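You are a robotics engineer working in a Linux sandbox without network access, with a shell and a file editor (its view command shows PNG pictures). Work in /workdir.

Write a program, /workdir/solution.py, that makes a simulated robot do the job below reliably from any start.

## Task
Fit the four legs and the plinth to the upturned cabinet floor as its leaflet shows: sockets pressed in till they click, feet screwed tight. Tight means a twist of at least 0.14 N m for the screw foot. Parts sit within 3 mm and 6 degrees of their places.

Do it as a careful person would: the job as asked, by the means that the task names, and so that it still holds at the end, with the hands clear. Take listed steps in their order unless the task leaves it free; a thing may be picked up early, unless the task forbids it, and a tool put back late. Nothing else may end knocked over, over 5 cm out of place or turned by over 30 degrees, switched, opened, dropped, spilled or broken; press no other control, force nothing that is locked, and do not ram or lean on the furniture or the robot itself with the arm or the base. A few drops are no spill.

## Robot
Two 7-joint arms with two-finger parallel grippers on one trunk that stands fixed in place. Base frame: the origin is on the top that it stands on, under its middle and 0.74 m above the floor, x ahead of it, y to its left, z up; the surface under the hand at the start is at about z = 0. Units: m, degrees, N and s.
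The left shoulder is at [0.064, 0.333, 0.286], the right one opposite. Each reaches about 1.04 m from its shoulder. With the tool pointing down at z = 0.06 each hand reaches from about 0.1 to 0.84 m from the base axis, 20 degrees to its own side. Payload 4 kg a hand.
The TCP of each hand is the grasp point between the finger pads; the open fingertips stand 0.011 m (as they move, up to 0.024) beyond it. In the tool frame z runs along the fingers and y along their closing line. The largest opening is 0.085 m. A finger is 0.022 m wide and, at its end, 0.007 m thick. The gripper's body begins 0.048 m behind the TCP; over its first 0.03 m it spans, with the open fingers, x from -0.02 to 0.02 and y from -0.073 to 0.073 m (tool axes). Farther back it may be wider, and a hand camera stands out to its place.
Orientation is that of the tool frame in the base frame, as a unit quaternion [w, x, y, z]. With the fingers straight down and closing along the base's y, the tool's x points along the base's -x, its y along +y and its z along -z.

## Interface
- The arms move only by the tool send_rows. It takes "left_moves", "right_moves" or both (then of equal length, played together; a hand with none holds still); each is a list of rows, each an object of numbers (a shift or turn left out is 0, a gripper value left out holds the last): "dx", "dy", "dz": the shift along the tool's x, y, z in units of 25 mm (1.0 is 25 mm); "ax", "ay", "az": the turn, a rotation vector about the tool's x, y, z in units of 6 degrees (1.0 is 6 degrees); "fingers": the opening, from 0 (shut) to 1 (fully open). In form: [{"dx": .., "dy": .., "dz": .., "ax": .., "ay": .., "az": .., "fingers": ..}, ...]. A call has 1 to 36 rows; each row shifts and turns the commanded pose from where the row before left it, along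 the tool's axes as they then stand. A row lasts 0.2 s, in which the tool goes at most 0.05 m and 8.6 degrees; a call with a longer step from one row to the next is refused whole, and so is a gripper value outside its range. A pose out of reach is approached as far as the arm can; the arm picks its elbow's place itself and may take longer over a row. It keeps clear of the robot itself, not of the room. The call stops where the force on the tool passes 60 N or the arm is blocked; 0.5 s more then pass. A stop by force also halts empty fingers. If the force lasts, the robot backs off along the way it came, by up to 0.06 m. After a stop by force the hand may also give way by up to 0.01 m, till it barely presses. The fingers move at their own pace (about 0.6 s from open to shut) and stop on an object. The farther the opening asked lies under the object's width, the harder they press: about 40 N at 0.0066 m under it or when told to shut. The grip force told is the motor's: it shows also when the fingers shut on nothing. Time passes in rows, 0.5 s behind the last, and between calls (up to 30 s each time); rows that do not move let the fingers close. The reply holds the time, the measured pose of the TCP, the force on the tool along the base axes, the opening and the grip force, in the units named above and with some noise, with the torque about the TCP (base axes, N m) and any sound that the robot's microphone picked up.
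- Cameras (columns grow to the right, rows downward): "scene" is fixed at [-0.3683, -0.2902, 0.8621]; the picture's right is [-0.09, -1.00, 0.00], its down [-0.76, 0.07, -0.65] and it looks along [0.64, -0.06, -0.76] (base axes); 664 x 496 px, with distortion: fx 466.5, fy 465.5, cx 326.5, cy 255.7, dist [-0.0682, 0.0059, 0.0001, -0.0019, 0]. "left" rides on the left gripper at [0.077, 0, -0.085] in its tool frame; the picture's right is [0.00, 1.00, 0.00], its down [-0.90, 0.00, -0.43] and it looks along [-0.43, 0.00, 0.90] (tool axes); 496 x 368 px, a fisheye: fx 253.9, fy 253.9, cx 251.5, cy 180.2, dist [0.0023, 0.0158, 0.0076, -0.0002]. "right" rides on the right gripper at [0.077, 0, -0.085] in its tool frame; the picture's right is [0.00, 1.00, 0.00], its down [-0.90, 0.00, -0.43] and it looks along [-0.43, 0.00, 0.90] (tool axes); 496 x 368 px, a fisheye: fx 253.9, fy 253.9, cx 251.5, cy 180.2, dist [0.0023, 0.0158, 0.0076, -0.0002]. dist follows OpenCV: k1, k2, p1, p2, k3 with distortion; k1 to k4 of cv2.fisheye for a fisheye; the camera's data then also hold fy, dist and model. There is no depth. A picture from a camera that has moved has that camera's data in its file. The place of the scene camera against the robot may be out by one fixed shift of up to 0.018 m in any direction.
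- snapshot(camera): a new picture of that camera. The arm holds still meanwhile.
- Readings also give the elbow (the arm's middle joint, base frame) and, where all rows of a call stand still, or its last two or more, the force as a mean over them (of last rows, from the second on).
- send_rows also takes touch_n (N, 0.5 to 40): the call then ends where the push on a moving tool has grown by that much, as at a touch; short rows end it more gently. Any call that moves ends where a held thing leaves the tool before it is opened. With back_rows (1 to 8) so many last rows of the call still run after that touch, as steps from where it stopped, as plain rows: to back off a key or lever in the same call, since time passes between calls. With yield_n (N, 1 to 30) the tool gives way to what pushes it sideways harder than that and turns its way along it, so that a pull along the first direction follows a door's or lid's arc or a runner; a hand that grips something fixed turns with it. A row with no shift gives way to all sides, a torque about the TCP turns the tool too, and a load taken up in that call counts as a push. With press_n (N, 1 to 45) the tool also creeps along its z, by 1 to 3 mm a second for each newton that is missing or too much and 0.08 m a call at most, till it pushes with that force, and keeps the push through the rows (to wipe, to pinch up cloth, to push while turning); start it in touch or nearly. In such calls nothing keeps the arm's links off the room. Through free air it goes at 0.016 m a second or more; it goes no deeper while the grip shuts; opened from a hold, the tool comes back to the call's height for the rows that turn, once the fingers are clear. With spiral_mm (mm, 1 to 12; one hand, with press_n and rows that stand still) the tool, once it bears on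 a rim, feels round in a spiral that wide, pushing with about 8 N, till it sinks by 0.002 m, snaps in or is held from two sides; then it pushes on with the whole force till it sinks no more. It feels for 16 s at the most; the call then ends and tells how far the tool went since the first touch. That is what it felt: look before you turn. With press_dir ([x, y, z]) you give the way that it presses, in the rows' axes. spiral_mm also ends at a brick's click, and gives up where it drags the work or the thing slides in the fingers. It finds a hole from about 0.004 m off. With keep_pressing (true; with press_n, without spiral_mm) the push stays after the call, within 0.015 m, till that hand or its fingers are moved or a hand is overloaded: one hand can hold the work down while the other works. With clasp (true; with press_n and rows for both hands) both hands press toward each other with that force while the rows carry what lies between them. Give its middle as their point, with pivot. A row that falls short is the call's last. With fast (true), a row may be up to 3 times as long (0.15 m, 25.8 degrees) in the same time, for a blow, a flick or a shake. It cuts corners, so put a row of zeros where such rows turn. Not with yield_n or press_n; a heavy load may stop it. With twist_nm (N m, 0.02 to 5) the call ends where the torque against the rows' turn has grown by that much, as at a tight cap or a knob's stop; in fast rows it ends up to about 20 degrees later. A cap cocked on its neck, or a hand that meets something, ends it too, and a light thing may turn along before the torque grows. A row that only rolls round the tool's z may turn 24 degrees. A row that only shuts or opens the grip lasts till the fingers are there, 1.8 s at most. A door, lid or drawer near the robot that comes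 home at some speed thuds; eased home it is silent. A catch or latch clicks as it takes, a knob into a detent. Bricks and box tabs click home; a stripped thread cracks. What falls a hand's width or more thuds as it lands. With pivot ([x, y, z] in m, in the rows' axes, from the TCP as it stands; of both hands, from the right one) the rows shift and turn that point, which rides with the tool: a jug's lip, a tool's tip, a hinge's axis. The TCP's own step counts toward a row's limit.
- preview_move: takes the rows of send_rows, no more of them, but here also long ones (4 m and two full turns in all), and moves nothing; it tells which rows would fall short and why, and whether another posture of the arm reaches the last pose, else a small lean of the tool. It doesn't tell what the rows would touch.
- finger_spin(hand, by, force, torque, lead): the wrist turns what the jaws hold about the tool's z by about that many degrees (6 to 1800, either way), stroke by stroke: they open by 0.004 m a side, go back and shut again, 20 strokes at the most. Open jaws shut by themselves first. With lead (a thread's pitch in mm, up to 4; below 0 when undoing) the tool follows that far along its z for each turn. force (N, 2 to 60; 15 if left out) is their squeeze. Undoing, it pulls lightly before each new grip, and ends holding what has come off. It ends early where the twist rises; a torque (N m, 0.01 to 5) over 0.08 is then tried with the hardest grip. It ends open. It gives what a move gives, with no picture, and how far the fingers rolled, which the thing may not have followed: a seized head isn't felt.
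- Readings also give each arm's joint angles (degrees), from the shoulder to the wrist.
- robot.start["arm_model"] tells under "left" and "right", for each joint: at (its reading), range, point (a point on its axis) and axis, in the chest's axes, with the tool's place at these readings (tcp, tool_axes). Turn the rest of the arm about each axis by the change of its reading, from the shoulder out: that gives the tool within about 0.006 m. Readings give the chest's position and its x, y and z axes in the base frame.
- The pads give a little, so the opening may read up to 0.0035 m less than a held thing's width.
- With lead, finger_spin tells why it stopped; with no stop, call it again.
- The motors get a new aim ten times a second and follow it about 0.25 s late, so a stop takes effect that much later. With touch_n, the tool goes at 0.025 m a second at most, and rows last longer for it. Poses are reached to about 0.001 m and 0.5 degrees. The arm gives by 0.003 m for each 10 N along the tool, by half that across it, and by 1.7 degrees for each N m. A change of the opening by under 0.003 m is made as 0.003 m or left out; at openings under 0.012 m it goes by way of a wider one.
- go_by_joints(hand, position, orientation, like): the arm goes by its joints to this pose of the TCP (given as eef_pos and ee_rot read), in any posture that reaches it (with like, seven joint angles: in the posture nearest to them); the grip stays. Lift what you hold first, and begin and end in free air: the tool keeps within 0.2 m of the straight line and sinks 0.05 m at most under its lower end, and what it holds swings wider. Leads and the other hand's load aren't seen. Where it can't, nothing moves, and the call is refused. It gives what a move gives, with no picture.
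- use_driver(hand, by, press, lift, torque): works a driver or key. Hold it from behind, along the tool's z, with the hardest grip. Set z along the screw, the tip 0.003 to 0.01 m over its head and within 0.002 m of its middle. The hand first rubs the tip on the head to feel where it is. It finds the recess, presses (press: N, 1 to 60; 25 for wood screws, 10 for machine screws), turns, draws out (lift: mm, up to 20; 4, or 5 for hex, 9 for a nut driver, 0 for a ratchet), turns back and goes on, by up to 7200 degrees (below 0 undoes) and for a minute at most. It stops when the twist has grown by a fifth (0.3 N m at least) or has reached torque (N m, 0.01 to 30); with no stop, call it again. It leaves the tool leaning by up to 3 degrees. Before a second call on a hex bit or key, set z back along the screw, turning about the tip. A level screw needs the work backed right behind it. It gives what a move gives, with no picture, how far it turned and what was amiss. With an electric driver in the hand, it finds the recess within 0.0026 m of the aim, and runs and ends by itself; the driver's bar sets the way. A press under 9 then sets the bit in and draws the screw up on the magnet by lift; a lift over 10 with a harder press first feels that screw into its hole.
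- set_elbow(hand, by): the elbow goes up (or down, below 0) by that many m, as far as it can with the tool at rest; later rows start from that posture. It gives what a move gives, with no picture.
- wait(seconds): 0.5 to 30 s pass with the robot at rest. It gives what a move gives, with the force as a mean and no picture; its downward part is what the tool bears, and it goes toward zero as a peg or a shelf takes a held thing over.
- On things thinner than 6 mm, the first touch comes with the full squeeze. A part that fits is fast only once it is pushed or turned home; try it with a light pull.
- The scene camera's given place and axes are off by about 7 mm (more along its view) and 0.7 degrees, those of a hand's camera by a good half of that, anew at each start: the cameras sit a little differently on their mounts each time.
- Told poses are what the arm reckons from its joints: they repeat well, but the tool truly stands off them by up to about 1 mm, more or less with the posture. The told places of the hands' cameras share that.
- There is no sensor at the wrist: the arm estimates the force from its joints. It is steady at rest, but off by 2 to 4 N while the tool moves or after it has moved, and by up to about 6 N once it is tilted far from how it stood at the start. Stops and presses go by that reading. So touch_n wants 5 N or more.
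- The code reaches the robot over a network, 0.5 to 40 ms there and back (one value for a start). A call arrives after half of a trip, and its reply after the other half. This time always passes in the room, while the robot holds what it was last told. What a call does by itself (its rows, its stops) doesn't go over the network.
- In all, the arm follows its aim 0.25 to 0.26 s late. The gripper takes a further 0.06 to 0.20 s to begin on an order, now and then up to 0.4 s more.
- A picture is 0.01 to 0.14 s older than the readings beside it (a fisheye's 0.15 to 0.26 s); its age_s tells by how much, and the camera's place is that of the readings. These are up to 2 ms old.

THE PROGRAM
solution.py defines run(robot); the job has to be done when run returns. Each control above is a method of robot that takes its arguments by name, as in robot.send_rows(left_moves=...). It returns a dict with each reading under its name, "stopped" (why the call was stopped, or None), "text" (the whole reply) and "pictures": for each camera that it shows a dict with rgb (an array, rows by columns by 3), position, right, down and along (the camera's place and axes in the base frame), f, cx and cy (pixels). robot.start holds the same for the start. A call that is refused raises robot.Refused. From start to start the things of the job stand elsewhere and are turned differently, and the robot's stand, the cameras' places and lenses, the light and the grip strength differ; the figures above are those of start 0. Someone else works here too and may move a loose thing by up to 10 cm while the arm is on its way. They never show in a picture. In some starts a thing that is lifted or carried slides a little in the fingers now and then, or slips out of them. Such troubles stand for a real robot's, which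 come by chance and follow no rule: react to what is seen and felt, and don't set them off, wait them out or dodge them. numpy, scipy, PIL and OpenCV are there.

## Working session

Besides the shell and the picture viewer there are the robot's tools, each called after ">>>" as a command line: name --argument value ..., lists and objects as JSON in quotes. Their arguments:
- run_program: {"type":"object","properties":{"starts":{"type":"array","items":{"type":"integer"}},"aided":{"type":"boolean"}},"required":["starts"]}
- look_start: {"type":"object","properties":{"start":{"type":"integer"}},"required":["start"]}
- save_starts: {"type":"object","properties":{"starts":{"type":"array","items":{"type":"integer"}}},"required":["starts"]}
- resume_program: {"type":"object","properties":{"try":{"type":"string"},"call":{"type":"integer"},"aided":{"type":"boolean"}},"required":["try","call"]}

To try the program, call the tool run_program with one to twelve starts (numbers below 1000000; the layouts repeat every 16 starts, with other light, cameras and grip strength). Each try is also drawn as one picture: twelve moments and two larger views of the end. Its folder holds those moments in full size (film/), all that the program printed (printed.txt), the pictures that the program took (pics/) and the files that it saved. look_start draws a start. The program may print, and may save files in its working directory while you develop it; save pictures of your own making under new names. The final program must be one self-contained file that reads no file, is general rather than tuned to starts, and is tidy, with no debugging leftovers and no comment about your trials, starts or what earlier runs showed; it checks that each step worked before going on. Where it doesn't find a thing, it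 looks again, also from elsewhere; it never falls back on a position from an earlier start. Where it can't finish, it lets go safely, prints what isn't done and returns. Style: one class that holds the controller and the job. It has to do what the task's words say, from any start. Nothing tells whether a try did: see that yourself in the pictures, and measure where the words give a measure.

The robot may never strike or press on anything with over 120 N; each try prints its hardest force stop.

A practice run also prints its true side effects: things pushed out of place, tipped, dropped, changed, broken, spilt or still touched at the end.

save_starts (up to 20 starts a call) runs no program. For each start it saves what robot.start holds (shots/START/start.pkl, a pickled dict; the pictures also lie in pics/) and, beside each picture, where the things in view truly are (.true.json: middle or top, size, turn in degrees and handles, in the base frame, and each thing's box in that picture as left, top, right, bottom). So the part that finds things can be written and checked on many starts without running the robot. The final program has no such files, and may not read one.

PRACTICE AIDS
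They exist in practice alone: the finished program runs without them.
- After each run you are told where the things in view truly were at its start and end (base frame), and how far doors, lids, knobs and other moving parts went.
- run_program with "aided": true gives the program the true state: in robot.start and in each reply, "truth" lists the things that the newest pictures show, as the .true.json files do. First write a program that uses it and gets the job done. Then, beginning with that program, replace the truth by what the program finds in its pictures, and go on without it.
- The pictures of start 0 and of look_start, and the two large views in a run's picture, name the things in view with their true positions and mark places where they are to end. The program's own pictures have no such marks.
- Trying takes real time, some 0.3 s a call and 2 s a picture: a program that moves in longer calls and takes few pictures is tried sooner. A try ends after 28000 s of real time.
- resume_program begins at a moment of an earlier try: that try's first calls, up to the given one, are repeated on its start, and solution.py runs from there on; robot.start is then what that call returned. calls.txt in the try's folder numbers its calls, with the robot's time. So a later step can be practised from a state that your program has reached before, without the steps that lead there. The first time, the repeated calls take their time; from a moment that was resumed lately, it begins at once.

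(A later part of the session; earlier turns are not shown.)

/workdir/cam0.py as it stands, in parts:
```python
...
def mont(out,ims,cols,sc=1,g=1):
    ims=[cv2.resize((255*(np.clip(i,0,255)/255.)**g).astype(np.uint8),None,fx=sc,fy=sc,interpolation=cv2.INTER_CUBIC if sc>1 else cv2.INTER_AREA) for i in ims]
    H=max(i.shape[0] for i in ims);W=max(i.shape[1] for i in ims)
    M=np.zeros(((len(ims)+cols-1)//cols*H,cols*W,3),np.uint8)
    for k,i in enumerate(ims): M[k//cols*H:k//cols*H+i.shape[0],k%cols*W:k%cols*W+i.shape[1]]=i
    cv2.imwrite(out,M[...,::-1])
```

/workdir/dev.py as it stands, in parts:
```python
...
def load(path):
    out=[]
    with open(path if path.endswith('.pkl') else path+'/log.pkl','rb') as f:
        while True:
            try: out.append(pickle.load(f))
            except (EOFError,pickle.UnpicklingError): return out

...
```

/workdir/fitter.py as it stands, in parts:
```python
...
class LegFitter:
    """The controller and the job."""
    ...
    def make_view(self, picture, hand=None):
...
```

>>> run_program --starts '[0,5]' --aided true

```text
start 0: the program ran to its end; ended at 101 s after 71 calls; force stops 0; side effects: none; picture: runs/008_start0/film.png
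truly, at the start (base frame, m): leg tube middle [0.087, 0.048, 0.043], turned -23.0 degrees; leg tube middle [0.649, -0.699, 0.052], turned -45.0 degrees; leg tube middle [0.207, -0.192, 0.052], turned -145.0 degrees; leg tube middle [0.549, -0.72, 0.043], turned 134.0 degrees; plinth board middle [0.535, -0.229, 0.047], turned -45.0 degrees; leg socket middle [-0.028, -0.146, 0.019], turned 53.0 degrees; leg socket middle [0.455, -0.644, 0.019], turned -70.0 degrees; leg socket middle [0.109, -0.116, 0.031], turned -85.0 degrees; leg socket middle [0.614, -0.757, 0.019], turned -161.0 degrees; screw foot middle [0.14, -0.267, 0.024], turned 50.0 degrees; screw foot middle [0.587, -0.523, 0.035], turned -45.0 degrees; screw foot middle [0.298, -0.064, 0.033], turned -125.0 degrees; screw foot middle [0.674, -0.622, 0.031], turned 157.0 degrees; cabinet floor panel middle [0.417, -0.347, 0.018], turned -45.0 degrees; leg leaflet middle [0.643, -0.121, 0.133], turned -45.0 degrees; leg kit board middle [0.449, -0.315, 0.018], turned -45.0 degrees
truly, at the end (base frame, m): leg tube middle [0.087, 0.048, 0.043], turned -23.0 degrees; leg tube middle [0.649, -0.699, 0.052], turned -45.0 degrees; leg tube middle [0.207, -0.192, 0.052], turned -145.0 degrees; leg tube middle [0.549, -0.72, 0.043], turned 134.0 degrees; plinth board middle [0.535, -0.229, 0.047], turned -45.0 degrees; leg socket middle [-0.028, -0.146, 0.019], turned 53.0 degrees; leg socket middle [0.455, -0.644, 0.019], turned -70.0 degrees; leg socket middle [0.109, -0.116, 0.031], turned -85.0 degrees; leg socket middle [0.614, -0.757, 0.019], turned -161.0 degrees; screw foot middle [0.14, -0.267, 0.024], turned 50.0 degrees; screw foot middle [0.587, -0.523, 0.035], turned -45.0 degrees; screw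 foot middle [0.298, -0.064, 0.033], turned -125.0 degrees; screw foot middle [0.674, -0.622, 0.031], turned 157.0 degrees; yellow t-shirt middle [-0.232, 0.006, 0.032], its own corners (two of the hem, then the upper outer ends) [[-0.172, -0.046, 0.001], [-0.229, -0.001, 0.001], [-0.197, 0.111, 0.001], [-0.247, -0.087, 0.001]], the middle of its top edge [-0.275, 0.081, 0.005], 20% lying open
[2s wall 4 cpu 1 #2] kit [ 0.42 -0.36  0.  ]
[6s wall 9 cpu 1 #3] parked
[32s wall 48 cpu 2 #21] calibrated [ 0.4173 -0.3471  0.    ] [ 0.0795  0.002  -0.0892]
[35s wall 53 cpu 2 #24] 0.18 -0.15 [ 0.453 -0.492  0.316] [-33.  23.  -0.  93.   0.  64. 113.]
[38s wall 58 cpu 2 #27] 0.18 -0.15 [ 0.472 -0.714  0.296] [-58.  38.   0.  78. -21.  70.  86.]
[42s wall 65 cpu 2 #30] 0.18 -0.15 [ 0.292 -0.597  0.291] [-79.  30.  -1. 110. -35.  68. 140.]
[46s wall 70 cpu 2 #33] 0.42 -0.1 [ 0.586 -0.637  0.314] [-42.  38.   1.  72. -17.  56. 110.]
[50s wall 76 cpu 2 #36] 0.42 -0.1 [ 0.524 -0.846  0.272] [-65.  67.  -2.  33. -35.  94.  86.]
[55s wall 84 cpu 2 #40] 0.42 -0.1 [ 0.744 -0.683  0.311] [-26.  61.   1.  23.  17.  88.  47.]
[61s wall 93 cpu 2 #43] -0.15 -0.2 [ 0.226 -0.367  0.324] [-39.   5.  -3. 123.  -3.  71. 137.]
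[65s wall 100 cpu 2 #46] -0.15 -0.2 [ 0.118 -0.548  0.275] [-88.  19.  30. 129. -20.  75. 112.]
[69s wall 106 cpu 2 #49] -0.15 -0.2 [ 0.331 -0.51   0.248] [-45.  18.   1. 115.   0.  66.  67.]
[73s wall 113 cpu 2 #52] -0.36 0.05 [ 0.212 -0.072  0.329] [  2. -11. -29. 137. -32.  47.  70.]
[77s wall 120 cpu 2 #55] -0.36 0.05 [ 0.043 -0.125  0.277] [ 46. -16. -30. 141.   4.  36. 102.]
[81s wall 128 cpu 2 #58] -0.36 0.05 [0.13  0.094 0.28 ] [73. 27. -1. 92.  6. 80. 64.]
[92s wall 147 cpu 3 #64] -0.4 -0.17 [-0.07  -0.154  0.317] [106. -16.  -3. 135.  -1.  61.  51.]
[95s wall 152 cpu 3 #67] -0.4 -0.17 [ 0.126 -0.096  0.294] [ 80.  -8.  27. 136. -14.  64.  33.]
[101s wall 161 cpu 3 #71] -0.4 -0.17 [-0.093 -0.328  0.269] [133. -20. -32. 142.  12.  50.  90.]
start time 1798536599.2489197 end 1798536760.0923815

start 5: the program ran to its end; ended at 106 s after 73 calls; force stops 0; side effects: none; picture: runs/008_start5/film.png
truly, at the start (base frame, m): leg tube middle [0.043, -0.229, 0.043], turned 164.0 degrees; leg tube middle [0.77, -0.725, 0.016], turned 41.0 degrees; leg tube middle [0.354, -0.059, 0.052], turned -131.0 degrees; leg tube middle [0.573, -0.695, 0.043], turned 93.0 degrees; plinth board middle [0.564, -0.195, 0.047], turned 135.0 degrees; leg socket middle [0.156, -0.242, 0.019], turned 66.0 degrees; leg socket middle [0.406, -0.498, 0.019], turned 175.0 degrees; leg socket middle [0.156, -0.138, 0.03], turned -45.0 degrees; leg socket middle [0.629, -0.641, 0.028], turned -9.0 degrees; screw foot middle [0.218, -0.305, 0.024], turned -26.0 degrees; screw foot middle [0.655, -0.75, 0.024], turned -107.0 degrees; screw foot middle [0.25, -0.112, 0.033], turned -115.0 degrees; screw foot middle [0.66, -0.518, 0.033], turned -116.0 degrees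; leg leaflet middle [0.678, -0.086, 0.133], turned -45.0 degrees; cabinet floor panel middle [0.453, -0.311, 0.018], turned -45.0 degrees; leg kit board middle [0.484, -0.279, 0.018], turned -45.0 degrees
truly, at the end (base frame, m): leg tube middle [0.043, -0.229, 0.043], turned 164.0 degrees; leg tube middle [0.77, -0.725, 0.016], turned 41.0 degrees; leg tube middle [0.354, -0.059, 0.052], turned -131.0 degrees; leg tube middle [0.573, -0.695, 0.043], turned 93.0 degrees; plinth board middle [0.564, -0.195, 0.047], turned 135.0 degrees; leg socket middle [0.156, -0.242, 0.019], turned 66.0 degrees; leg socket middle [0.406, -0.498, 0.019], turned 175.0 degrees; leg socket middle [0.156, -0.138, 0.03], turned -45.0 degrees; leg socket middle [0.629, -0.641, 0.028], turned -9.0 degrees; screw foot middle [0.218, -0.305, 0.024], turned -26.0 degrees; screw foot middle [0.655, -0.75, 0.024], turned -107.0 degrees; screw foot middle [0.25, -0.112, 0.033], turned -115.0 degrees; screw foot middle [0.66, -0.518, 0.033], turned -116.0 degrees; yellow t-shirt middle [-0.196, 0.042, 0.032], its own corners (two of the hem, then the upper outer ends) [[-0.137, -0.011, 0.001], [-0.194, 0.034, 0.001], [-0.161, 0.146, 0.001], [-0.212, -0.052, 0.001]], the middle of its top edge [-0.239, 0.117, 0.005], 20% lying open
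[2s wall 3 cpu 1 #2] kit [ 0.45 -0.32  0.  ]
[6s wall 8 cpu 1 #3] parked
[32s wall 51 cpu 2 #21] calibrated [ 4.526e-01 -3.111e-01 -2.000e-04] [ 0.075  -0.0002 -0.0853]
[35s wall 56 cpu 2 #24] 0.18 -0.15 [ 0.455 -0.46   0.317] [-27.  24.  -1.  90.   0.  66. 126.]
[39s wall 62 cpu 2 #27] 0.18 -0.15 [ 0.503 -0.675  0.298] [-53.  36.  -0.  80. -22.  68.  82.]
[43s wall 68 cpu 2 #30] 0.18 -0.15 [ 0.648 -0.51   0.272] [-19.  50.   1.  49.   6. 100.  40.]
[47s wall 74 cpu 2 #33] 0.42 -0.1 [ 0.698 -0.674  0.329] [-31.  56.   2.  29.  -2.  96.  32.]
[50s wall 78 cpu 2 #36] 0.42 -0.1 [ 0.609 -0.856  0.261] [-51.  63.  -2.  29. -19.  90.  10.]
[53s wall 86 cpu 2 #39] 0.42 -0.1 [ 0.743 -0.524  0.279] [-14.  53.   1.  44.  18.  79.  52.]
[60s wall 97 cpu 2 #42] -0.15 -0.2 [ 0.258 -0.334  0.325] [-29.   6.  -3. 121.  -6.  72. 129.]
[64s wall 104 cpu 2 #45] -0.15 -0.2 [ 0.174 -0.523  0.271] [-61.   1.  32. 138. -16.  58.  84.]
[71s wall 117 cpu 2 #49] -0.15 -0.2 [ 0.122 -0.225  0.291] [ 13.  -6. -32. 133.  12.  67. 108.]
[74s wall 122 cpu 2 #52] -0.36 0.05 [ 0.147 -0.026  0.317] [ 34.  13. -33. 110.   8.  60. 110.]
[77s wall 128 cpu 2 #55] -0.36 0.05 [ 0.379 -0.004  0.291] [ 29.  25.   2. 101. -22.  62.  85.]
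[81s wall 136 cpu 2 #58] -0.36 0.05 [0.214 0.15  0.276] [75. 30.  2. 87. 17. 74. 40.]
[90s wall 154 cpu 3 #64] -0.4 -0.17 [-0.021 -0.096  0.316] [ 92. -12.  -4. 132.  -1.  60.  45.]
[94s wall 161 cpu 3 #67] -0.4 -0.17 [ 0.185 -0.071  0.285] [ 55.   1.   6. 128. -16.  66.  20.]
[106s wall 182 cpu 3 #73] -0.4 -0.17 [-0.108 -0.209  0.278] [103.   3. -36. 127.  16.  67.  72.]
start time 1798536599.8743293 end 1798536781.383465
```

>>> run_program --starts '[1,2,3,4,6,7,8]' --aided true

```text
start 1: the program ran to its end; ended at 112 s after 75 calls; force stops 0; side effects: none; picture: runs/009_start1/film.png
truly, at the start (base frame, m): leg tube middle [0.263, -0.057, 0.052], turned 134.0 degrees; leg tube middle [0.667, -0.732, 0.052], turned -86.0 degrees; leg tube middle [0.116, 0.057, 0.043], turned -11.0 degrees; leg tube middle [0.702, -0.646, 0.052], turned -45.0 degrees; plinth board middle [0.535, -0.229, 0.047], turned -45.0 degrees; leg socket middle [0.072, -0.124, 0.032], turned 128.0 degrees; leg socket middle [0.516, -0.706, 0.019], turned 66.0 degrees; leg socket middle [0.195, 0.011, 0.028], turned -143.0 degrees; leg socket middle [0.582, -0.772, 0.019], turned -37.0 degrees; screw foot middle [0.045, -0.214, 0.024], turned -98.0 degrees; screw foot middle [0.587, -0.523, 0.035], turned -45.0 degrees; screw foot middle [0.175, -0.354, 0.024], turned -44.0 degrees; screw foot middle [0.648, -0.585, 0.035], turned -45.0 degrees; cabinet floor panel middle [0.417, -0.347, 0.018], turned -45.0 degrees; leg leaflet middle [0.643, -0.121, 0.133], turned -45.0 degrees; leg kit board middle [0.449, -0.315, 0.018], turned -45.0 degrees
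truly, at the end (base frame, m): leg tube middle [0.263, -0.057, 0.052], turned 134.0 degrees; leg tube middle [0.667, -0.732, 0.052], turned -86.0 degrees; leg tube middle [0.116, 0.057, 0.043], turned -11.0 degrees; leg tube middle [0.702, -0.646, 0.052], turned -45.0 degrees; plinth board middle [0.535, -0.229, 0.047], turned -45.0 degrees; leg socket middle [0.072, -0.124, 0.032], turned 128.0 degrees; leg socket middle [0.516, -0.706, 0.019], turned 66.0 degrees; leg socket middle [0.195, 0.011, 0.028], turned -143.0 degrees; leg socket middle [0.582, -0.772, 0.019], turned -37.0 degrees; screw foot middle [0.045, -0.214, 0.024], turned -98.0 degrees; screw foot middle [0.587, -0.523, 0.035], turned -45.0 degrees; screw foot middle [0.175, -0.354, 0.024], turned -44.0 degrees; screw foot middle [0.648, -0.585, 0.035], turned -45.0 degrees; yellow t-shirt middle [-0.232, 0.006, 0.032], its own corners (two of the hem, then the upper outer ends) [[-0.172, -0.046, 0.001], [-0.229, -0.001, 0.001], [-0.197, 0.111, 0.001], [-0.247, -0.087, 0.001]], the middle of its top edge [-0.275, 0.081, 0.005], 20% lying open
[2s wall 5 cpu 1 #2] kit [ 0.42 -0.34  0.  ]
[6s wall 10 cpu 1 #3] parked
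[32s wall 56 cpu 2 #21] calibrated [ 4.175e-01 -3.468e-01 -4.000e-04] [ 0.0775 -0.0067 -0.0884]
[35s wall 61 cpu 2 #24] 0.18 -0.15 [ 0.455 -0.495  0.316] [-32.  24.   1.  91.  -0.  65. 112.]
[38s wall 67 cpu 2 #27] 0.18 -0.15 [ 0.47  -0.717  0.295] [-58.  39.   0.  76. -21.  71.  87.]
[43s wall 75 cpu 2 #30] 0.18 -0.15 [ 0.292 -0.6    0.289] [-79.  31.  -1. 108. -34.  69. 138.]
[46s wall 82 cpu 2 #33] 0.42 -0.1 [ 0.587 -0.64   0.315] [-42.  40.   0.  68. -16.  58. 109.]
[51s wall 91 cpu 2 #36] 0.42 -0.1 [ 0.614 -0.812  0.312] [-50.  51.  -0.  50. -17.  67.  55.]
[54s wall 99 cpu 2 #39] 0.42 -0.1 [ 0.726 -0.589  0.29 ] [-20.  50.   1.  49.  19.  75.  36.]
[59s wall 107 cpu 2 #42] -0.15 -0.2 [ 0.285 -0.379  0.307] [-35.   7.   0. 122.  -3.  71.  97.]
[65s wall 115 cpu 2 #45] -0.15 -0.2 [ 0.092 -0.472  0.305] [-112.   18.   -0.  128.  -16.   72.  161.]
[69s wall 124 cpu 2 #48] -0.15 -0.2 [ 0.157 -0.269  0.307] [-53. -26. -54. 132.  -1.  63. 141.]
[73s wall 130 cpu 2 #51] -0.36 0.05 [ 0.19  -0.1    0.327] [-18.  15. -59. 119.  -9.  55. 125.]
[76s wall 138 cpu 2 #54] -0.36 0.05 [0.301 0.062 0.285] [ 24.  39. -31.  85.   3.  73.  87.]
[80s wall 145 cpu 2 #57] -0.36 0.05 [0.082 0.067 0.277] [ 64.  42. -32.  81.  20.  84. 121.]
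[89s wall 163 cpu 2 #63] -0.4 -0.17 [ 0.021 -0.167  0.329] [ 76.   4.   0. 124. -11.  69. 150.]
Taking another way, as go_by_joints was refused: it found no way there; nothing moved
[101s wall 184 cpu 3 #69] -0.4 -0.17 [-0.125 -0.259  0.284] [142.   4.  -7. 126.  12.  68.  85.]
[112s wall 201 cpu 3 #75] -0.4 -0.17 [ 0.096 -0.033  0.275] [ 71.   6.  -2. 123. -10.  69.  12.]
start time 1798536857.74311 end 1798537058.3408835

start 2: the program ran to its end; ended at 113 s after 74 calls; force stops 0; side effects: none; picture: runs/009_start2/film.png
truly, at the start (base frame, m): leg tube middle [0.167, -0.021, 0.052], turned -32.0 degrees; leg tube middle [0.687, -0.711, 0.052], turned 138.0 degrees; leg tube middle [0.22, -0.118, 0.052], turned 118.0 degrees; leg tube middle [0.578, -0.808, 0.043], turned -34.0 degrees; plinth board middle [0.535, -0.228, 0.047], turned -45.0 degrees; leg socket middle [0.262, -0.034, 0.028], turned 71.0 degrees; leg socket middle [0.433, -0.602, 0.019], turned -173.0 degrees; leg socket middle [0.021, -0.21, 0.019], turned 26.0 degrees; leg socket middle [0.556, -0.709, 0.019], turned 7.0 degrees; screw foot middle [0.141, -0.267, 0.024], turned -6.0 degrees; screw foot middle [0.587, -0.523, 0.035], turned -45.0 degrees; screw foot middle [0.285, -0.15, 0.027], turned -163.0 degrees; screw foot middle [0.684, -0.61, 0.033], turned 13.0 degrees; cabinet floor panel middle [0.417, -0.346, 0.018], turned -45.0 degrees; leg kit board middle [0.449, -0.315, 0.018], turned -45.0 degrees; leg leaflet middle [0.643, -0.121, 0.133], turned -45.0 degrees
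truly, at the end (base frame, m): leg tube middle [0.167, -0.021, 0.052], turned -32.0 degrees; leg tube middle [0.687, -0.711, 0.052], turned 138.0 degrees; leg tube middle [0.22, -0.118, 0.052], turned 118.0 degrees; leg tube middle [0.578, -0.808, 0.043], turned -34.0 degrees; plinth board middle [0.535, -0.228, 0.047], turned -45.0 degrees; leg socket middle [0.262, -0.034, 0.028], turned 71.0 degrees; leg socket middle [0.433, -0.602, 0.019], turned -173.0 degrees; leg socket middle [0.021, -0.21, 0.019], turned 26.0 degrees; leg socket middle [0.556, -0.709, 0.019], turned 7.0 degrees; screw foot middle [0.141, -0.267, 0.024], turned -6.0 degrees; screw foot middle [0.587, -0.523, 0.035], turned -45.0 degrees; screw foot middle [0.285, -0.15, 0.027], turned -163.0 degrees; screw foot middle [0.684, -0.61, 0.033], turned 13.0 degrees; yellow t-shirt middle [-0.232, 0.006, 0.032], its own corners (two of the hem, then the upper outer ends) [[-0.172, -0.047, 0.001], [-0.229, -0.001, 0.001], [-0.197, 0.111, 0.001], [-0.247, -0.087, 0.001]], the middle of its top edge [-0.275, 0.081, 0.005], 20% lying open; cabinet floor panel middle [0.417, -0.346, 0.018], turned -45.0 degrees
[2s wall 4 cpu 1 #2] kit [ 0.43 -0.35  0.  ]
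[6s wall 9 cpu 1 #3] parked
[32s wall 55 cpu 2 #21] calibrated [ 4.352e-01 -3.289e-01  1.000e-04] [ 0.0738  0.0007 -0.0819]
[35s wall 60 cpu 2 #24] 0.18 -0.15 [ 0.472 -0.474  0.316] [-29.  23.  -0.  91.   0.  66. 109.]
[38s wall 65 cpu 2 #27] 0.18 -0.15 [ 0.489 -0.697  0.297] [-56.  37.  -0.  78. -21.  70.  83.]
[43s wall 73 cpu 2 #30] 0.18 -0.15 [ 0.31  -0.58   0.292] [-77.  28.  -2. 112. -36.  68. 137.]
[46s wall 78 cpu 2 #33] 0.42 -0.1 [ 0.605 -0.62   0.315] [-39.  38.   2.  71. -17.  57. 107.]
[50s wall 86 cpu 2 #36] 0.42 -0.1 [ 0.542 -0.829  0.271] [-63.  66.  -2.  34. -36.  93.  84.]
[55s wall 96 cpu 2 #39] 0.42 -0.1 [ 0.731 -0.695  0.322] [-25.  56.   2.  32.  16.  84.  26.]
[61s wall 107 cpu 2 #42] -0.15 -0.2 [ 0.272 -0.333  0.317] [-12. -19.  -1. 135.   0.  64.  32.]
[65s wall 113 cpu 2 #45] -0.15 -0.2 [ 0.203 -0.539  0.273] [-45.   2.   7. 126.   2.  72.  -9.]
[73s wall 124 cpu 2 #49] -0.15 -0.2 [ 0.009 -0.421  0.265] [-110.   15.    5.  132.  -14.   71. -115.]
[78s wall 134 cpu 2 #53] -0.36 0.05 [ 0.127 -0.137  0.299] [ -51.  -29.  -57.  135.  -48.   69. -162.]
[84s wall 145 cpu 2 #56] -0.36 0.05 [ 0.337 -0.052  0.305] [  34.   22.  -29.   98.   12.   62. -126.]
[87s wall 153 cpu 2 #59] -0.36 0.05 [0.222 0.124 0.282] [  69.   38.  -28.   85.   30.   80. -105.]
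[99s wall 170 cpu 3 #65] -0.4 -0.17 [ 0.048 -0.18   0.33 ] [ 106.  -10.   -2.  127.   -0.   63. -148.]
[103s wall 178 cpu 3 #68] -0.4 -0.17 [-0.117 -0.09   0.279] [ 151.   26.   -3.  112.   18.   79. -104.]
[113s wall 196 cpu 3 #74] -0.4 -0.17 [ 0.188 -0.099  0.277] [ 89.   8.  24. 120. -11.  71. -60.]
start time 1798536859.4569314 end 1798537055.018552

start 3: the program ran to its end; ended at 95 s after 66 calls; force stops 0; side effects: none; picture: runs/009_start3/film.png
truly, at the start (base frame, m): leg tube middle [0.198, -0.4, 0.043], turned -124.0 degrees; leg tube middle [0.591, -0.786, 0.043], turned 100.0 degrees; leg tube middle [0.259, -0.125, 0.052], turned 90.0 degrees; leg tube middle [0.702, -0.646, 0.052], turned -45.0 degrees; plinth board middle [0.535, -0.229, 0.047], turned -45.0 degrees; leg socket middle [0.272, -0.019, 0.028], turned -37.0 degrees; leg socket middle [0.427, -0.618, 0.019], turned 102.0 degrees; leg socket middle [0.135, -0.243, 0.024], turned -107.0 degrees; leg socket middle [0.59, -0.643, 0.03], turned -45.0 degrees; screw foot middle [0.035, -0.209, 0.024], turned 158.0 degrees; screw foot middle [0.587, -0.523, 0.035], turned -45.0 degrees; screw foot middle [0.333, -0.081, 0.033], turned -146.0 degrees; screw foot middle [0.648, -0.585, 0.035], turned -45.0 degrees; leg leaflet middle [0.643, -0.121, 0.133], turned -45.0 degrees; cabinet floor panel middle [0.417, -0.347, 0.018], turned -45.0 degrees; leg kit board middle [0.449, -0.315, 0.018], turned -45.0 degrees
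truly, at the end (base frame, m): leg tube middle [0.198, -0.4, 0.043], turned -124.0 degrees; leg tube middle [0.591, -0.786, 0.043], turned 100.0 degrees; leg tube middle [0.259, -0.125, 0.052], turned 90.0 degrees; leg tube middle [0.702, -0.646, 0.052], turned -45.0 degrees; plinth board middle [0.535, -0.229, 0.047], turned -45.0 degrees; leg socket middle [0.272, -0.019, 0.028], turned -37.0 degrees; leg socket middle [0.427, -0.618, 0.019], turned 102.0 degrees; leg socket middle [0.135, -0.243, 0.024], turned -107.0 degrees; leg socket middle [0.59, -0.643, 0.03], turned -45.0 degrees; screw foot middle [0.035, -0.209, 0.024], turned 158.0 degrees; screw foot middle [0.587, -0.523, 0.035], turned -45.0 degrees; screw foot middle [0.333, -0.081, 0.033], turned -146.0 degrees; screw foot middle [0.648, -0.585, 0.035], turned -45.0 degrees; yellow t-shirt middle [-0.232, 0.006, 0.032], its own corners (two of the hem, then the upper outer ends) [[-0.172, -0.046, 0.001], [-0.229, -0.001, 0.001], [-0.197, 0.111, 0.001], [-0.247, -0.087, 0.001]], the middle of its top edge [-0.275, 0.081, 0.005], 20% lying open
[2s wall 5 cpu 1 #2] kit [ 0.42 -0.35  0.  ]
[6s wall 12 cpu 1 #3] parked
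[31s wall 64 cpu 2 #21] calibrated [ 0.4164 -0.3457  0.    ] [ 0.0795  0.001  -0.0927]
[34s wall 69 cpu 2 #24] 0.18 -0.15 [ 0.451 -0.494  0.317] [-34.  23.  -1.  93.   0.  64. 113.]
[37s wall 75 cpu 2 #27] 0.18 -0.15 [ 0.467 -0.713  0.296] [-59.  38.  -0.  79. -21.  69.  87.]
[42s wall 83 cpu 2 #30] 0.18 -0.15 [ 0.29  -0.597  0.289] [-79.  30.  -1. 111. -35.  68. 140.]
[46s wall 90 cpu 2 #33] 0.42 -0.1 [ 0.585 -0.637  0.314] [-42.  39.   1.  72. -17.  56. 110.]
[51s wall 98 cpu 2 #36] 0.42 -0.1 [ 0.589 -0.851  0.29 ] [-60.  69.  -1.  24. -38.  97.  58.]
[56s wall 105 cpu 2 #39] 0.42 -0.1 [ 0.742 -0.642  0.304] [-25.  58.   2.  30.  -2.  92.   6.]
[62s wall 119 cpu 2 #42] -0.15 -0.2 [ 0.281 -0.377  0.308] [-37.   6.  -2. 124.  -3.  70.  97.]
[67s wall 128 cpu 2 #45] -0.15 -0.2 [ 0.089 -0.47   0.305] [-112.   18.    2.  130.  -15.   71.  163.]
[73s wall 137 cpu 2 #48] -0.15 -0.2 [ 0.14  -0.248  0.296] [-14.  13. -59. 130.  12.  65. 147.]
[76s wall 142 cpu 2 #51] -0.36 0.05 [ 0.132 -0.114  0.318] [ 10.  11. -60. 117.  11.  58. 144.]
[80s wall 150 cpu 2 #54] -0.36 0.05 [0.261 0.056 0.3  ] [ 27.  37. -31.  87.   2.  72. 104.]
[83s wall 157 cpu 2 #57] -0.36 0.05 [ 0.348 -0.111  0.282] [  6.  25.  -2. 118. -33.  68.  93.]
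[87s wall 164 cpu 2 #60] -0.4 -0.17 [ 0.069 -0.112  0.315] [ 50.  -7.  -0. 136. -17.  65.  79.]
[90s wall 172 cpu 2 #63] -0.4 -0.17 [-0.101 -0.252  0.299] [ 93. -30. -29. 141.  -5.  48. 102.]
[94s wall 180 cpu 3 #66] -0.4 -0.17 [-0.173 -0.12   0.257] [131.  14.  -4. 118.  17.  64.  55.]
start time 1798536831.9587429 end 1798537011.7091355

start 4: the program ran to its end; ended at 106 s after 71 calls; force stops 0; side effects: none; picture: runs/009_start4/film.png
truly, at the start (base frame, m): leg tube middle [0.173, -0.377, 0.043], turned -95.0 degrees; leg tube middle [0.662, -0.661, 0.052], turned -165.0 degrees; leg tube middle [0.3, -0.091, 0.052], turned 77.0 degrees; leg tube middle [0.718, -0.7, 0.043], turned 44.0 degrees; plinth board middle [0.535, -0.229, 0.047], turned -45.0 degrees; leg socket middle [0.09, -0.233, 0.019], turned 134.0 degrees; leg socket middle [0.467, -0.634, 0.019], turned 58.0 degrees; leg socket middle [0.145, -0.021, 0.028], turned 147.0 degrees; leg socket middle [0.556, -0.689, 0.019], turned -57.0 degrees; screw foot middle [0.218, -0.208, 0.033], turned 21.0 degrees; screw foot middle [0.587, -0.523, 0.035], turned -45.0 degrees; screw foot middle [0.03, -0.161, 0.024], turned 81.0 degrees; screw foot middle [0.602, -0.772, 0.024], turned -76.0 degrees; leg leaflet middle [0.643, -0.121, 0.133], turned -45.0 degrees; cabinet floor panel middle [0.417, -0.347, 0.018], turned -45.0 degrees; leg kit board middle [0.449, -0.315, 0.018], turned -45.0 degrees
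truly, at the end (base frame, m): leg tube middle [0.173, -0.377, 0.043], turned -95.0 degrees; leg tube middle [0.662, -0.661, 0.052], turned -165.0 degrees; leg tube middle [0.3, -0.091, 0.052], turned 77.0 degrees; leg tube middle [0.718, -0.7, 0.043], turned 44.0 degrees; plinth board middle [0.535, -0.229, 0.047], turned -45.0 degrees; leg socket middle [0.09, -0.233, 0.019], turned 134.0 degrees; leg socket middle [0.467, -0.634, 0.019], turned 58.0 degrees; leg socket middle [0.145, -0.021, 0.028], turned 147.0 degrees; leg socket middle [0.556, -0.689, 0.019], turned -57.0 degrees; screw foot middle [0.218, -0.208, 0.033], turned 21.0 degrees; screw foot middle [0.587, -0.523, 0.035], turned -45.0 degrees; screw foot middle [0.03, -0.161, 0.024], turned 81.0 degrees; screw foot middle [0.602, -0.772, 0.024], turned -76.0 degrees; yellow t-shirt middle [-0.232, 0.006, 0.032], its own corners (two of the hem, then the upper outer ends) [[-0.172, -0.046, 0.001], [-0.229, -0.001, 0.001], [-0.197, 0.111, 0.001], [-0.247, -0.087, 0.001]], the middle of its top edge [-0.275, 0.081, 0.005], 20% lying open
[2s wall 4 cpu 1 #2] kit [ 0.42 -0.35  0.  ]
[6s wall 12 cpu 1 #3] parked
[32s wall 63 cpu 2 #21] calibrated [ 4.186e-01 -3.470e-01 -3.000e-04] [ 0.0751  0.0018 -0.083 ]
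[35s wall 69 cpu 2 #24] 0.18 -0.15 [ 0.456 -0.495  0.317] [-33.  23.  -1.  92.   0.  65. 112.]
[38s wall 75 cpu 2 #27] 0.18 -0.15 [ 0.47  -0.718  0.295] [-58.  38.   0.  77. -21.  71.  86.]
[43s wall 85 cpu 2 #30] 0.18 -0.15 [ 0.294 -0.6    0.291] [-80.  30.  -2. 109. -34.  70. 138.]
[47s wall 91 cpu 2 #33] 0.42 -0.1 [ 0.587 -0.641  0.315] [-42.  38.   0.  70. -16.  57. 110.]
[52s wall 100 cpu 2 #36] 0.42 -0.1 [ 0.614 -0.814  0.311] [-49.  50.   2.  51. -18.  67.  56.]
[56s wall 107 cpu 2 #39] 0.42 -0.1 [ 0.726 -0.592  0.29 ] [-19.  49.   1.  50.  18.  75.  36.]
[61s wall 118 cpu 2 #42] -0.15 -0.2 [ 0.239 -0.429  0.318] [-58.   0.   3. 127. -10.  71. 106.]
[66s wall 127 cpu 2 #45] -0.15 -0.2 [ 0.198 -0.236  0.291] [-16.   1. -36. 128.  10.  70.  96.]
[72s wall 136 cpu 2 #48] -0.15 -0.2 [ 0.048 -0.509  0.271] [-117.   26.    0.  121.  -12.   71.  166.]
[78s wall 145 cpu 2 #52] -0.36 0.05 [ 0.188 -0.074  0.329] [-46. -26. -54. 135. -46.  67. 115.]
[82s wall 153 cpu 2 #55] -0.36 0.05 [ 0.356 -0.109  0.281] [  6.  25.  -2. 115. -32.  70.  91.]
[86s wall 160 cpu 2 #58] -0.36 0.05 [0.255 0.097 0.281] [56. 29. -2. 88. -3. 82. 43.]
[97s wall 180 cpu 3 #64] -0.4 -0.17 [-0.049 -0.125  0.317] [104. -16.  -4. 134.  -1.  62.  33.]
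[100s wall 187 cpu 3 #67] -0.4 -0.17 [ 0.157 -0.108  0.284] [ 77.  -6.  26. 134. -14.  65.  16.]
[106s wall 198 cpu 3 #71] -0.4 -0.17 [-0.094 -0.323  0.271] [134. -20. -31. 141.  12.  51.  89.]
start time 1798536829.2416444 end 1798537027.0208817

start 6: the program ran to its end; ended at 103 s after 71 calls; force stops 0; side effects: none; picture: runs/009_start6/film.png
truly, at the start (base frame, m): leg tube middle [0.205, -0.188, 0.052], turned 145.0 degrees; leg tube middle [0.495, -0.774, 0.043], turned 143.0 degrees; leg tube middle [0.272, -0.071, 0.052], turned -41.0 degrees; leg tube middle [0.745, -0.741, 0.016], turned -130.0 degrees; plinth board middle [0.535, -0.229, 0.047], turned -45.0 degrees; leg socket middle [0.204, 0.003, 0.028], turned 176.0 degrees; leg socket middle [0.433, -0.59, 0.019], turned -104.0 degrees; leg socket middle [0.093, -0.198, 0.023], turned 96.0 degrees; leg socket middle [0.59, -0.643, 0.03], turned -45.0 degrees; screw foot middle [0.175, -0.368, 0.024], turned 77.0 degrees; screw foot middle [0.549, -0.701, 0.024], turned -148.0 degrees; screw foot middle [-0.021, -0.162, 0.024], turned 29.0 degrees; screw foot middle [0.648, -0.585, 0.035], turned -45.0 degrees; leg leaflet middle [0.643, -0.121, 0.133], turned -45.0 degrees; cabinet floor panel middle [0.417, -0.347, 0.018], turned -45.0 degrees; leg kit board middle [0.449, -0.315, 0.018], turned -45.0 degrees
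truly, at the end (base frame, m): leg tube middle [0.205, -0.188, 0.052], turned 145.0 degrees; leg tube middle [0.495, -0.774, 0.043], turned 143.0 degrees; leg tube middle [0.272, -0.071, 0.052], turned -41.0 degrees; leg tube middle [0.745, -0.741, 0.016], turned -130.0 degrees; plinth board middle [0.535, -0.229, 0.047], turned -45.0 degrees; leg socket middle [0.204, 0.003, 0.028], turned 176.0 degrees; leg socket middle [0.433, -0.59, 0.019], turned -104.0 degrees; leg socket middle [0.093, -0.198, 0.023], turned 96.0 degrees; leg socket middle [0.59, -0.643, 0.03], turned -45.0 degrees; screw foot middle [0.175, -0.368, 0.024], turned 77.0 degrees; screw foot middle [0.549, -0.701, 0.024], turned -148.0 degrees; screw foot middle [-0.021, -0.162, 0.024], turned 29.0 degrees; screw foot middle [0.648, -0.585, 0.035], turned -45.0 degrees; yellow t-shirt middle [-0.232, 0.006, 0.032], its own corners (two of the hem, then the upper outer ends) [[-0.172, -0.046, 0.001], [-0.229, -0.001, 0.001], [-0.197, 0.111, 0.001], [-0.247, -0.087, 0.001]], the middle of its top edge [-0.275, 0.081, 0.005], 20% lying open
[2s wall 4 cpu 1 #2] kit [ 0.42 -0.36  0.  ]
[6s wall 12 cpu 1 #3] parked
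[31s wall 59 cpu 2 #21] calibrated [ 4.170e-01 -3.465e-01  1.000e-04] [ 0.0788  0.0051 -0.0941]
[34s wall 64 cpu 2 #24] 0.18 -0.15 [ 0.453 -0.492  0.317] [-33.  23.  -0.  94.   0.  63. 113.]
[37s wall 70 cpu 2 #27] 0.18 -0.15 [ 0.47  -0.715  0.297] [-58.  38.   0.  79. -21.  69.  87.]
[42s wall 77 cpu 2 #30] 0.18 -0.15 [ 0.292 -0.597  0.292] [-79.  30.  -1. 111. -35.  68. 140.]
[45s wall 82 cpu 2 #33] 0.42 -0.1 [ 0.586 -0.638  0.315] [-42.  39.   1.  72. -17.  55. 110.]
[50s wall 89 cpu 2 #36] 0.42 -0.1 [ 0.591 -0.854  0.29 ] [-60.  70.  -2.  22. -38.  97.  58.]
[54s wall 96 cpu 2 #39] 0.42 -0.1 [ 0.743 -0.647  0.305] [-25.  59.   1.  28.  -1.  93.   6.]
[61s wall 106 cpu 2 #42] -0.15 -0.2 [ 0.238 -0.426  0.319] [-61.   0.   2. 130. -10.  68. 107.]
[65s wall 115 cpu 2 #45] -0.15 -0.2 [ 0.194 -0.237  0.292] [-19.   0. -37. 130.  10.  68.  97.]
[71s wall 128 cpu 2 #48] -0.15 -0.2 [ 0.045 -0.507  0.273] [-118.   27.    0.  123.  -12.   69.  166.]
[77s wall 138 cpu 2 #52] -0.36 0.05 [ 0.182 -0.072  0.329] [-44. -26. -55. 138. -47.  64. 115.]
[81s wall 145 cpu 2 #55] -0.36 0.05 [ 0.37  -0.069  0.275] [ 22.  20.   1. 114. -22.  56.  73.]
[85s wall 151 cpu 2 #58] -0.36 0.05 [0.25  0.098 0.282] [58. 29.  1. 91. -5. 80. 44.]
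[94s wall 168 cpu 3 #64] -0.4 -0.17 [-0.069 -0.153  0.317] [108. -16.  -2. 136.  -1.  60.  50.]
[97s wall 174 cpu 3 #67] -0.4 -0.17 [ 0.126 -0.095  0.294] [ 79.  -7.  24. 136. -15.  63.  34.]
[103s wall 185 cpu 3 #71] -0.4 -0.17 [-0.094 -0.326  0.271] [133. -19. -31. 142.  12.  49.  90.]
start time 1798536829.7419064 end 1798537015.0272954

start 7: the program ran to its end; ended at 115 s after 80 calls; force stops 0; side effects: none; picture: runs/009_start7/film.png
truly, at the start (base frame, m): leg tube middle [0.189, -0.173, 0.052], turned -74.0 degrees; leg tube middle [0.575, -0.806, 0.043], turned 0.0 degrees; leg tube middle [0.212, -0.377, 0.043], turned -20.0 degrees; leg tube middle [0.702, -0.646, 0.052], turned -45.0 degrees; plinth board middle [0.535, -0.229, 0.047], turned -45.0 degrees; leg socket middle [0.137, -0.267, 0.019], turned 120.0 degrees; leg socket middle [0.515, -0.68, 0.019], turned 81.0 degrees; leg socket middle [0.199, -0.008, 0.028], turned -61.0 degrees; leg socket middle [0.59, -0.643, 0.03], turned -45.0 degrees; screw foot middle [0.327, -0.069, 0.033], turned -33.0 degrees; screw foot middle [0.587, -0.523, 0.035], turned -45.0 degrees; screw foot middle [0.144, -0.086, 0.031], turned 178.0 degrees; screw foot middle [0.648, -0.585, 0.035], turned -45.0 degrees; leg leaflet middle [0.643, -0.121, 0.133], turned -45.0 degrees; cabinet floor panel middle [0.417, -0.347, 0.018], turned -45.0 degrees; leg kit board middle [0.449, -0.315, 0.018], turned -45.0 degrees
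truly, at the end (base frame, m): leg tube middle [0.189, -0.173, 0.052], turned -74.0 degrees; leg tube middle [0.575, -0.806, 0.043], turned 0.0 degrees; leg tube middle [0.212, -0.377, 0.043], turned -20.0 degrees; leg tube middle [0.702, -0.646, 0.052], turned -45.0 degrees; plinth board middle [0.535, -0.229, 0.047], turned -45.0 degrees; leg socket middle [0.137, -0.267, 0.019], turned 120.0 degrees; leg socket middle [0.515, -0.68, 0.019], turned 81.0 degrees; leg socket middle [0.199, -0.008, 0.028], turned -61.0 degrees; leg socket middle [0.59, -0.643, 0.03], turned -45.0 degrees; screw foot middle [0.327, -0.069, 0.033], turned -33.0 degrees; screw foot middle [0.587, -0.523, 0.035], turned -45.0 degrees; screw foot middle [0.144, -0.086, 0.031], turned 178.0 degrees; screw foot middle [0.648, -0.585, 0.035], turned -45.0 degrees; yellow t-shirt middle [-0.232, 0.006, 0.032], its own corners (two of the hem, then the upper outer ends) [[-0.172, -0.046, 0.001], [-0.229, -0.001, 0.001], [-0.197, 0.111, 0.001], [-0.247, -0.087, 0.001]], the middle of its top edge [-0.275, 0.081, 0.005], 20% lying open
[2s wall 4 cpu 1 #2] kit [ 0.42 -0.35  0.  ]
[5s wall 10 cpu 1 #3] parked
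[31s wall 56 cpu 2 #21] calibrated [ 4.171e-01 -3.469e-01 -3.000e-04] [ 0.0761  0.0002 -0.0827]
[34s wall 61 cpu 2 #24] 0.18 -0.15 [ 0.453 -0.493  0.317] [-32.  22.   1.  92.  -0.  65. 113.]
[38s wall 67 cpu 2 #27] 0.18 -0.15 [ 0.473 -0.713  0.296] [-58.  38.  -0.  77. -20.  71.  86.]
[42s wall 74 cpu 2 #30] 0.18 -0.15 [ 0.292 -0.597  0.29 ] [-80.  30.  -2. 109. -34.  70. 139.]
[46s wall 80 cpu 2 #33] 0.42 -0.1 [ 0.588 -0.636  0.314] [-42.  38.  -0.  71. -16.  57. 109.]
[50s wall 89 cpu 2 #36] 0.42 -0.1 [ 0.525 -0.845  0.271] [-65.  68.  -3.  30. -35.  96.  85.]
[54s wall 99 cpu 2 #39] 0.42 -0.1 [ 0.718 -0.709  0.32 ] [-27.  54.   2.  36.  16.  81.  27.]
[61s wall 109 cpu 2 #42] -0.15 -0.2 [ 0.255 -0.368  0.317] [-39.   5.  -4. 122.  -3.  73. 116.]
[65s wall 115 cpu 2 #45] -0.15 -0.2 [ 0.117 -0.523  0.29 ] [-87.  19.  31. 128. -20.  77. 132.]
[69s wall 123 cpu 2 #48] -0.15 -0.2 [ 0.177 -0.264  0.305] [-30. -14. -27. 134.  -7.  59. 147.]
[73s wall 130 cpu 2 #51] -0.36 0.05 [ 0.186 -0.102  0.327] [  3.   7. -30. 121. -19.  59. 137.]
[76s wall 138 cpu 2 #54] -0.36 0.05 [0.296 0.062 0.286] [ 41.  34.  -3.  87. -12.  75. 101.]
[80s wall 146 cpu 2 #57] -0.36 0.05 [0.079 0.062 0.279] [ 83.  36.   3.  83.   2.  81. 139.]
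[89s wall 161 cpu 2 #63] -0.4 -0.17 [ 0.019 -0.171  0.329] [ 78.   2.   4. 125. -10.  71. 150.]
Taking another way, as go_by_joints was refused: it found no way there; nothing moved
Taking another way, as go_by_joints was refused: it found no way there; nothing moved
Taking another way, as go_by_joints was refused: it found no way there; nothing moved
[103s wall 185 cpu 3 #74] -0.4 -0.17 [-0.125 -0.265  0.284] [141.   2.  -9. 126.  11.  69.  84.]
[115s wall 201 cpu 3 #80] -0.4 -0.17 [ 0.093 -0.033  0.275] [ 69.   6.  -6. 122. -10.  69.  10.]
start time 1798536858.7812955 end 1798537060.2452807

start 8: the program ran to its end; ended at 104 s after 72 calls; force stops 0; side effects: none; picture: runs/009_start8/film.png
truly, at the start (base frame, m): leg tube middle [-0.014, -0.178, 0.016], turned -53.0 degrees; leg tube middle [0.495, -0.745, 0.043], turned 81.0 degrees; leg tube middle [0.28, -0.108, 0.052], turned 126.0 degrees; leg tube middle [0.738, -0.661, 0.052], turned -93.0 degrees; plinth board middle [0.535, -0.229, 0.047], turned -45.0 degrees; leg socket middle [0.126, -0.255, 0.019], turned 139.0 degrees; leg socket middle [0.375, -0.567, 0.019], turned -67.0 degrees; leg socket middle [0.185, -0.371, 0.019], turned -151.0 degrees; leg socket middle [0.662, -0.709, 0.032], turned -61.0 degrees; screw foot middle [0.179, -0.115, 0.035], turned -126.0 degrees; screw foot middle [0.587, -0.523, 0.035], turned -45.0 degrees; screw foot middle [0.221, 0.003, 0.033], turned 6.0 degrees; screw foot middle [0.648, -0.585, 0.035], turned -45.0 degrees; leg leaflet middle [0.643, -0.121, 0.133], turned -45.0 degrees; cabinet floor panel middle [0.417, -0.347, 0.018], turned -45.0 degrees; leg kit board middle [0.449, -0.315, 0.018], turned -45.0 degrees
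truly, at the end (base frame, m): leg tube middle [-0.014, -0.178, 0.016], turned -53.0 degrees; leg tube middle [0.495, -0.745, 0.043], turned 81.0 degrees; leg tube middle [0.28, -0.108, 0.052], turned 126.0 degrees; leg tube middle [0.738, -0.661, 0.052], turned -93.0 degrees; plinth board middle [0.535, -0.229, 0.047], turned -45.0 degrees; leg socket middle [0.126, -0.255, 0.019], turned 139.0 degrees; leg socket middle [0.375, -0.567, 0.019], turned -67.0 degrees; leg socket middle [0.185, -0.371, 0.019], turned -151.0 degrees; leg socket middle [0.662, -0.709, 0.032], turned -61.0 degrees; screw foot middle [0.179, -0.115, 0.035], turned -126.0 degrees; screw foot middle [0.587, -0.523, 0.035], turned -45.0 degrees; screw foot middle [0.221, 0.003, 0.033], turned 6.0 degrees; screw foot middle [0.648, -0.585, 0.035], turned -45.0 degrees; cabinet floor panel middle [0.417, -0.347, 0.018], turned -45.0 degrees; yellow t-shirt middle [-0.232, 0.006, 0.032], its own corners (two of the hem, then the upper outer ends) [[-0.172, -0.046, 0.001], [-0.229, -0.001, 0.001], [-0.197, 0.111, 0.001], [-0.247, -0.087, 0.001]], the middle of its top edge [-0.275, 0.081, 0.005], 20% lying open; leg kit board middle [0.449, -0.315, 0.018], turned -45.0 degrees
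[2s wall 4 cpu 1 #2] kit [ 0.41 -0.35  0.  ]
[6s wall 13 cpu 1 #3] parked
[32s wall 65 cpu 2 #21] calibrated [ 0.4172 -0.3465 -0.    ] [ 0.0759  0.0027 -0.0901]
[36s wall 70 cpu 2 #24] 0.18 -0.15 [ 0.455 -0.492  0.317] [-33.  23.  -1.  93.   0.  64. 112.]
[39s wall 76 cpu 2 #27] 0.18 -0.15 [ 0.471 -0.715  0.296] [-58.  38.   0.  78. -21.  70.  86.]
[43s wall 84 cpu 2 #30] 0.18 -0.15 [ 0.293 -0.597  0.292] [-79.  30.  -1. 110. -35.  69. 139.]
[47s wall 89 cpu 2 #33] 0.42 -0.1 [ 0.588 -0.637  0.315] [-42.  38.   1.  72. -17.  56. 110.]
[51s wall 96 cpu 2 #36] 0.42 -0.1 [ 0.525 -0.846  0.271] [-65.  68.  -2.  32. -35.  94.  86.]
[56s wall 104 cpu 2 #40] 0.42 -0.1 [ 0.744 -0.684  0.312] [-26.  61.   1.  21.  16.  88.  47.]
[62s wall 116 cpu 2 #43] -0.15 -0.2 [ 0.227 -0.366  0.324] [-38.   5.  -3. 124.  -3.  71. 137.]
[66s wall 125 cpu 2 #46] -0.15 -0.2 [ 0.117 -0.55   0.274] [-87.  20.  30. 129. -21.  75. 112.]
[70s wall 132 cpu 2 #49] -0.15 -0.2 [ 0.331 -0.511  0.248] [-45.  19.   1. 115.  -0.  66.  66.]
[74s wall 138 cpu 2 #52] -0.36 0.05 [ 0.214 -0.072  0.33 ] [  2. -11. -30. 136. -31.  47.  69.]
[78s wall 144 cpu 2 #55] -0.36 0.05 [ 0.042 -0.122  0.278] [ 48. -15. -30. 141.   5.  36.  98.]
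[83s wall 153 cpu 2 #59] -0.36 0.05 [0.129 0.095 0.279] [74. 28. -1. 92.  6. 79. 64.]
[91s wall 168 cpu 3 #65] -0.4 -0.17 [-0.076 -0.183  0.316] [110. -16.  -1. 136.  -0.  61.  68.]
[95s wall 175 cpu 3 #68] -0.4 -0.17 [ 0.127 -0.097  0.294] [ 80.  -7.  27. 136. -15.  63.  34.]
[104s wall 193 cpu 3 #72] -0.4 -0.17 [ 0.154 -0.261  0.284] [ 50.  -7.   4. 137. -15.  65. -97.]
start time 1798536830.54714 end 1798537023.6932693
```

```bash
cd /workdir
cat > ds.py <<'E'
import pickle,glob,numpy as np,cv2
import dev,fitter
from fitter import *
class R:
    Refused=Exception
def dataset(run,state=None):
    calls=dev.load(run); r=R(); r.start=calls[0][2]
    f=LegFitter(r); st=state or pickle.load(open(run+'/state.pkl','rb'))
    f.mounts=st['mounts']; f.kit=st['kit']; f.panel=st['panel']; views=[]; T={}
    for n,(name,k,rep) in enumerate(calls):
        if isinstance(rep,str): continue
        f.readings.update(rep)
        for t in rep.get('truth',[]): T[(t['name'],tuple(t.get('centre',[0])))]=t
        if name=='snapshot':
            f.hand=k['camera']; v=f.make_view(rep['pictures'][k['camera']],k['camera']); v.call=n; v.truth=rep.get('truth'); views.append(v)
    return f,views,list(T.values())
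KN={'leg socket':'socket','leg tube':'tube','screw foot':'foot','plinth board':'plinth'}
def runs(): return sorted(glob.glob('/workdir/runs/00[89]_start*')+glob.glob('/workdir/runs/010_start*'),key=lambda s:int(s.split('start')[1]))
E
python3 - <<'E'
from ds import *
from cam0 import mont
f,V,T=dataset('runs/009_start2')
mont('v/a.png',[v.rgb*(0.4+0.6*v.free[...,None]) for v in V[9:21]],3,1)
print(T[0])
E
```

```text
{'name': 'leg tube', 'centre': [0.167, -0.021, 0.052], 'size': [0.032, 0.032, 0.085], 'yaw': -32.0, 'tilt': 0, 'foot_top_z': [0.009, 0.094]}
```

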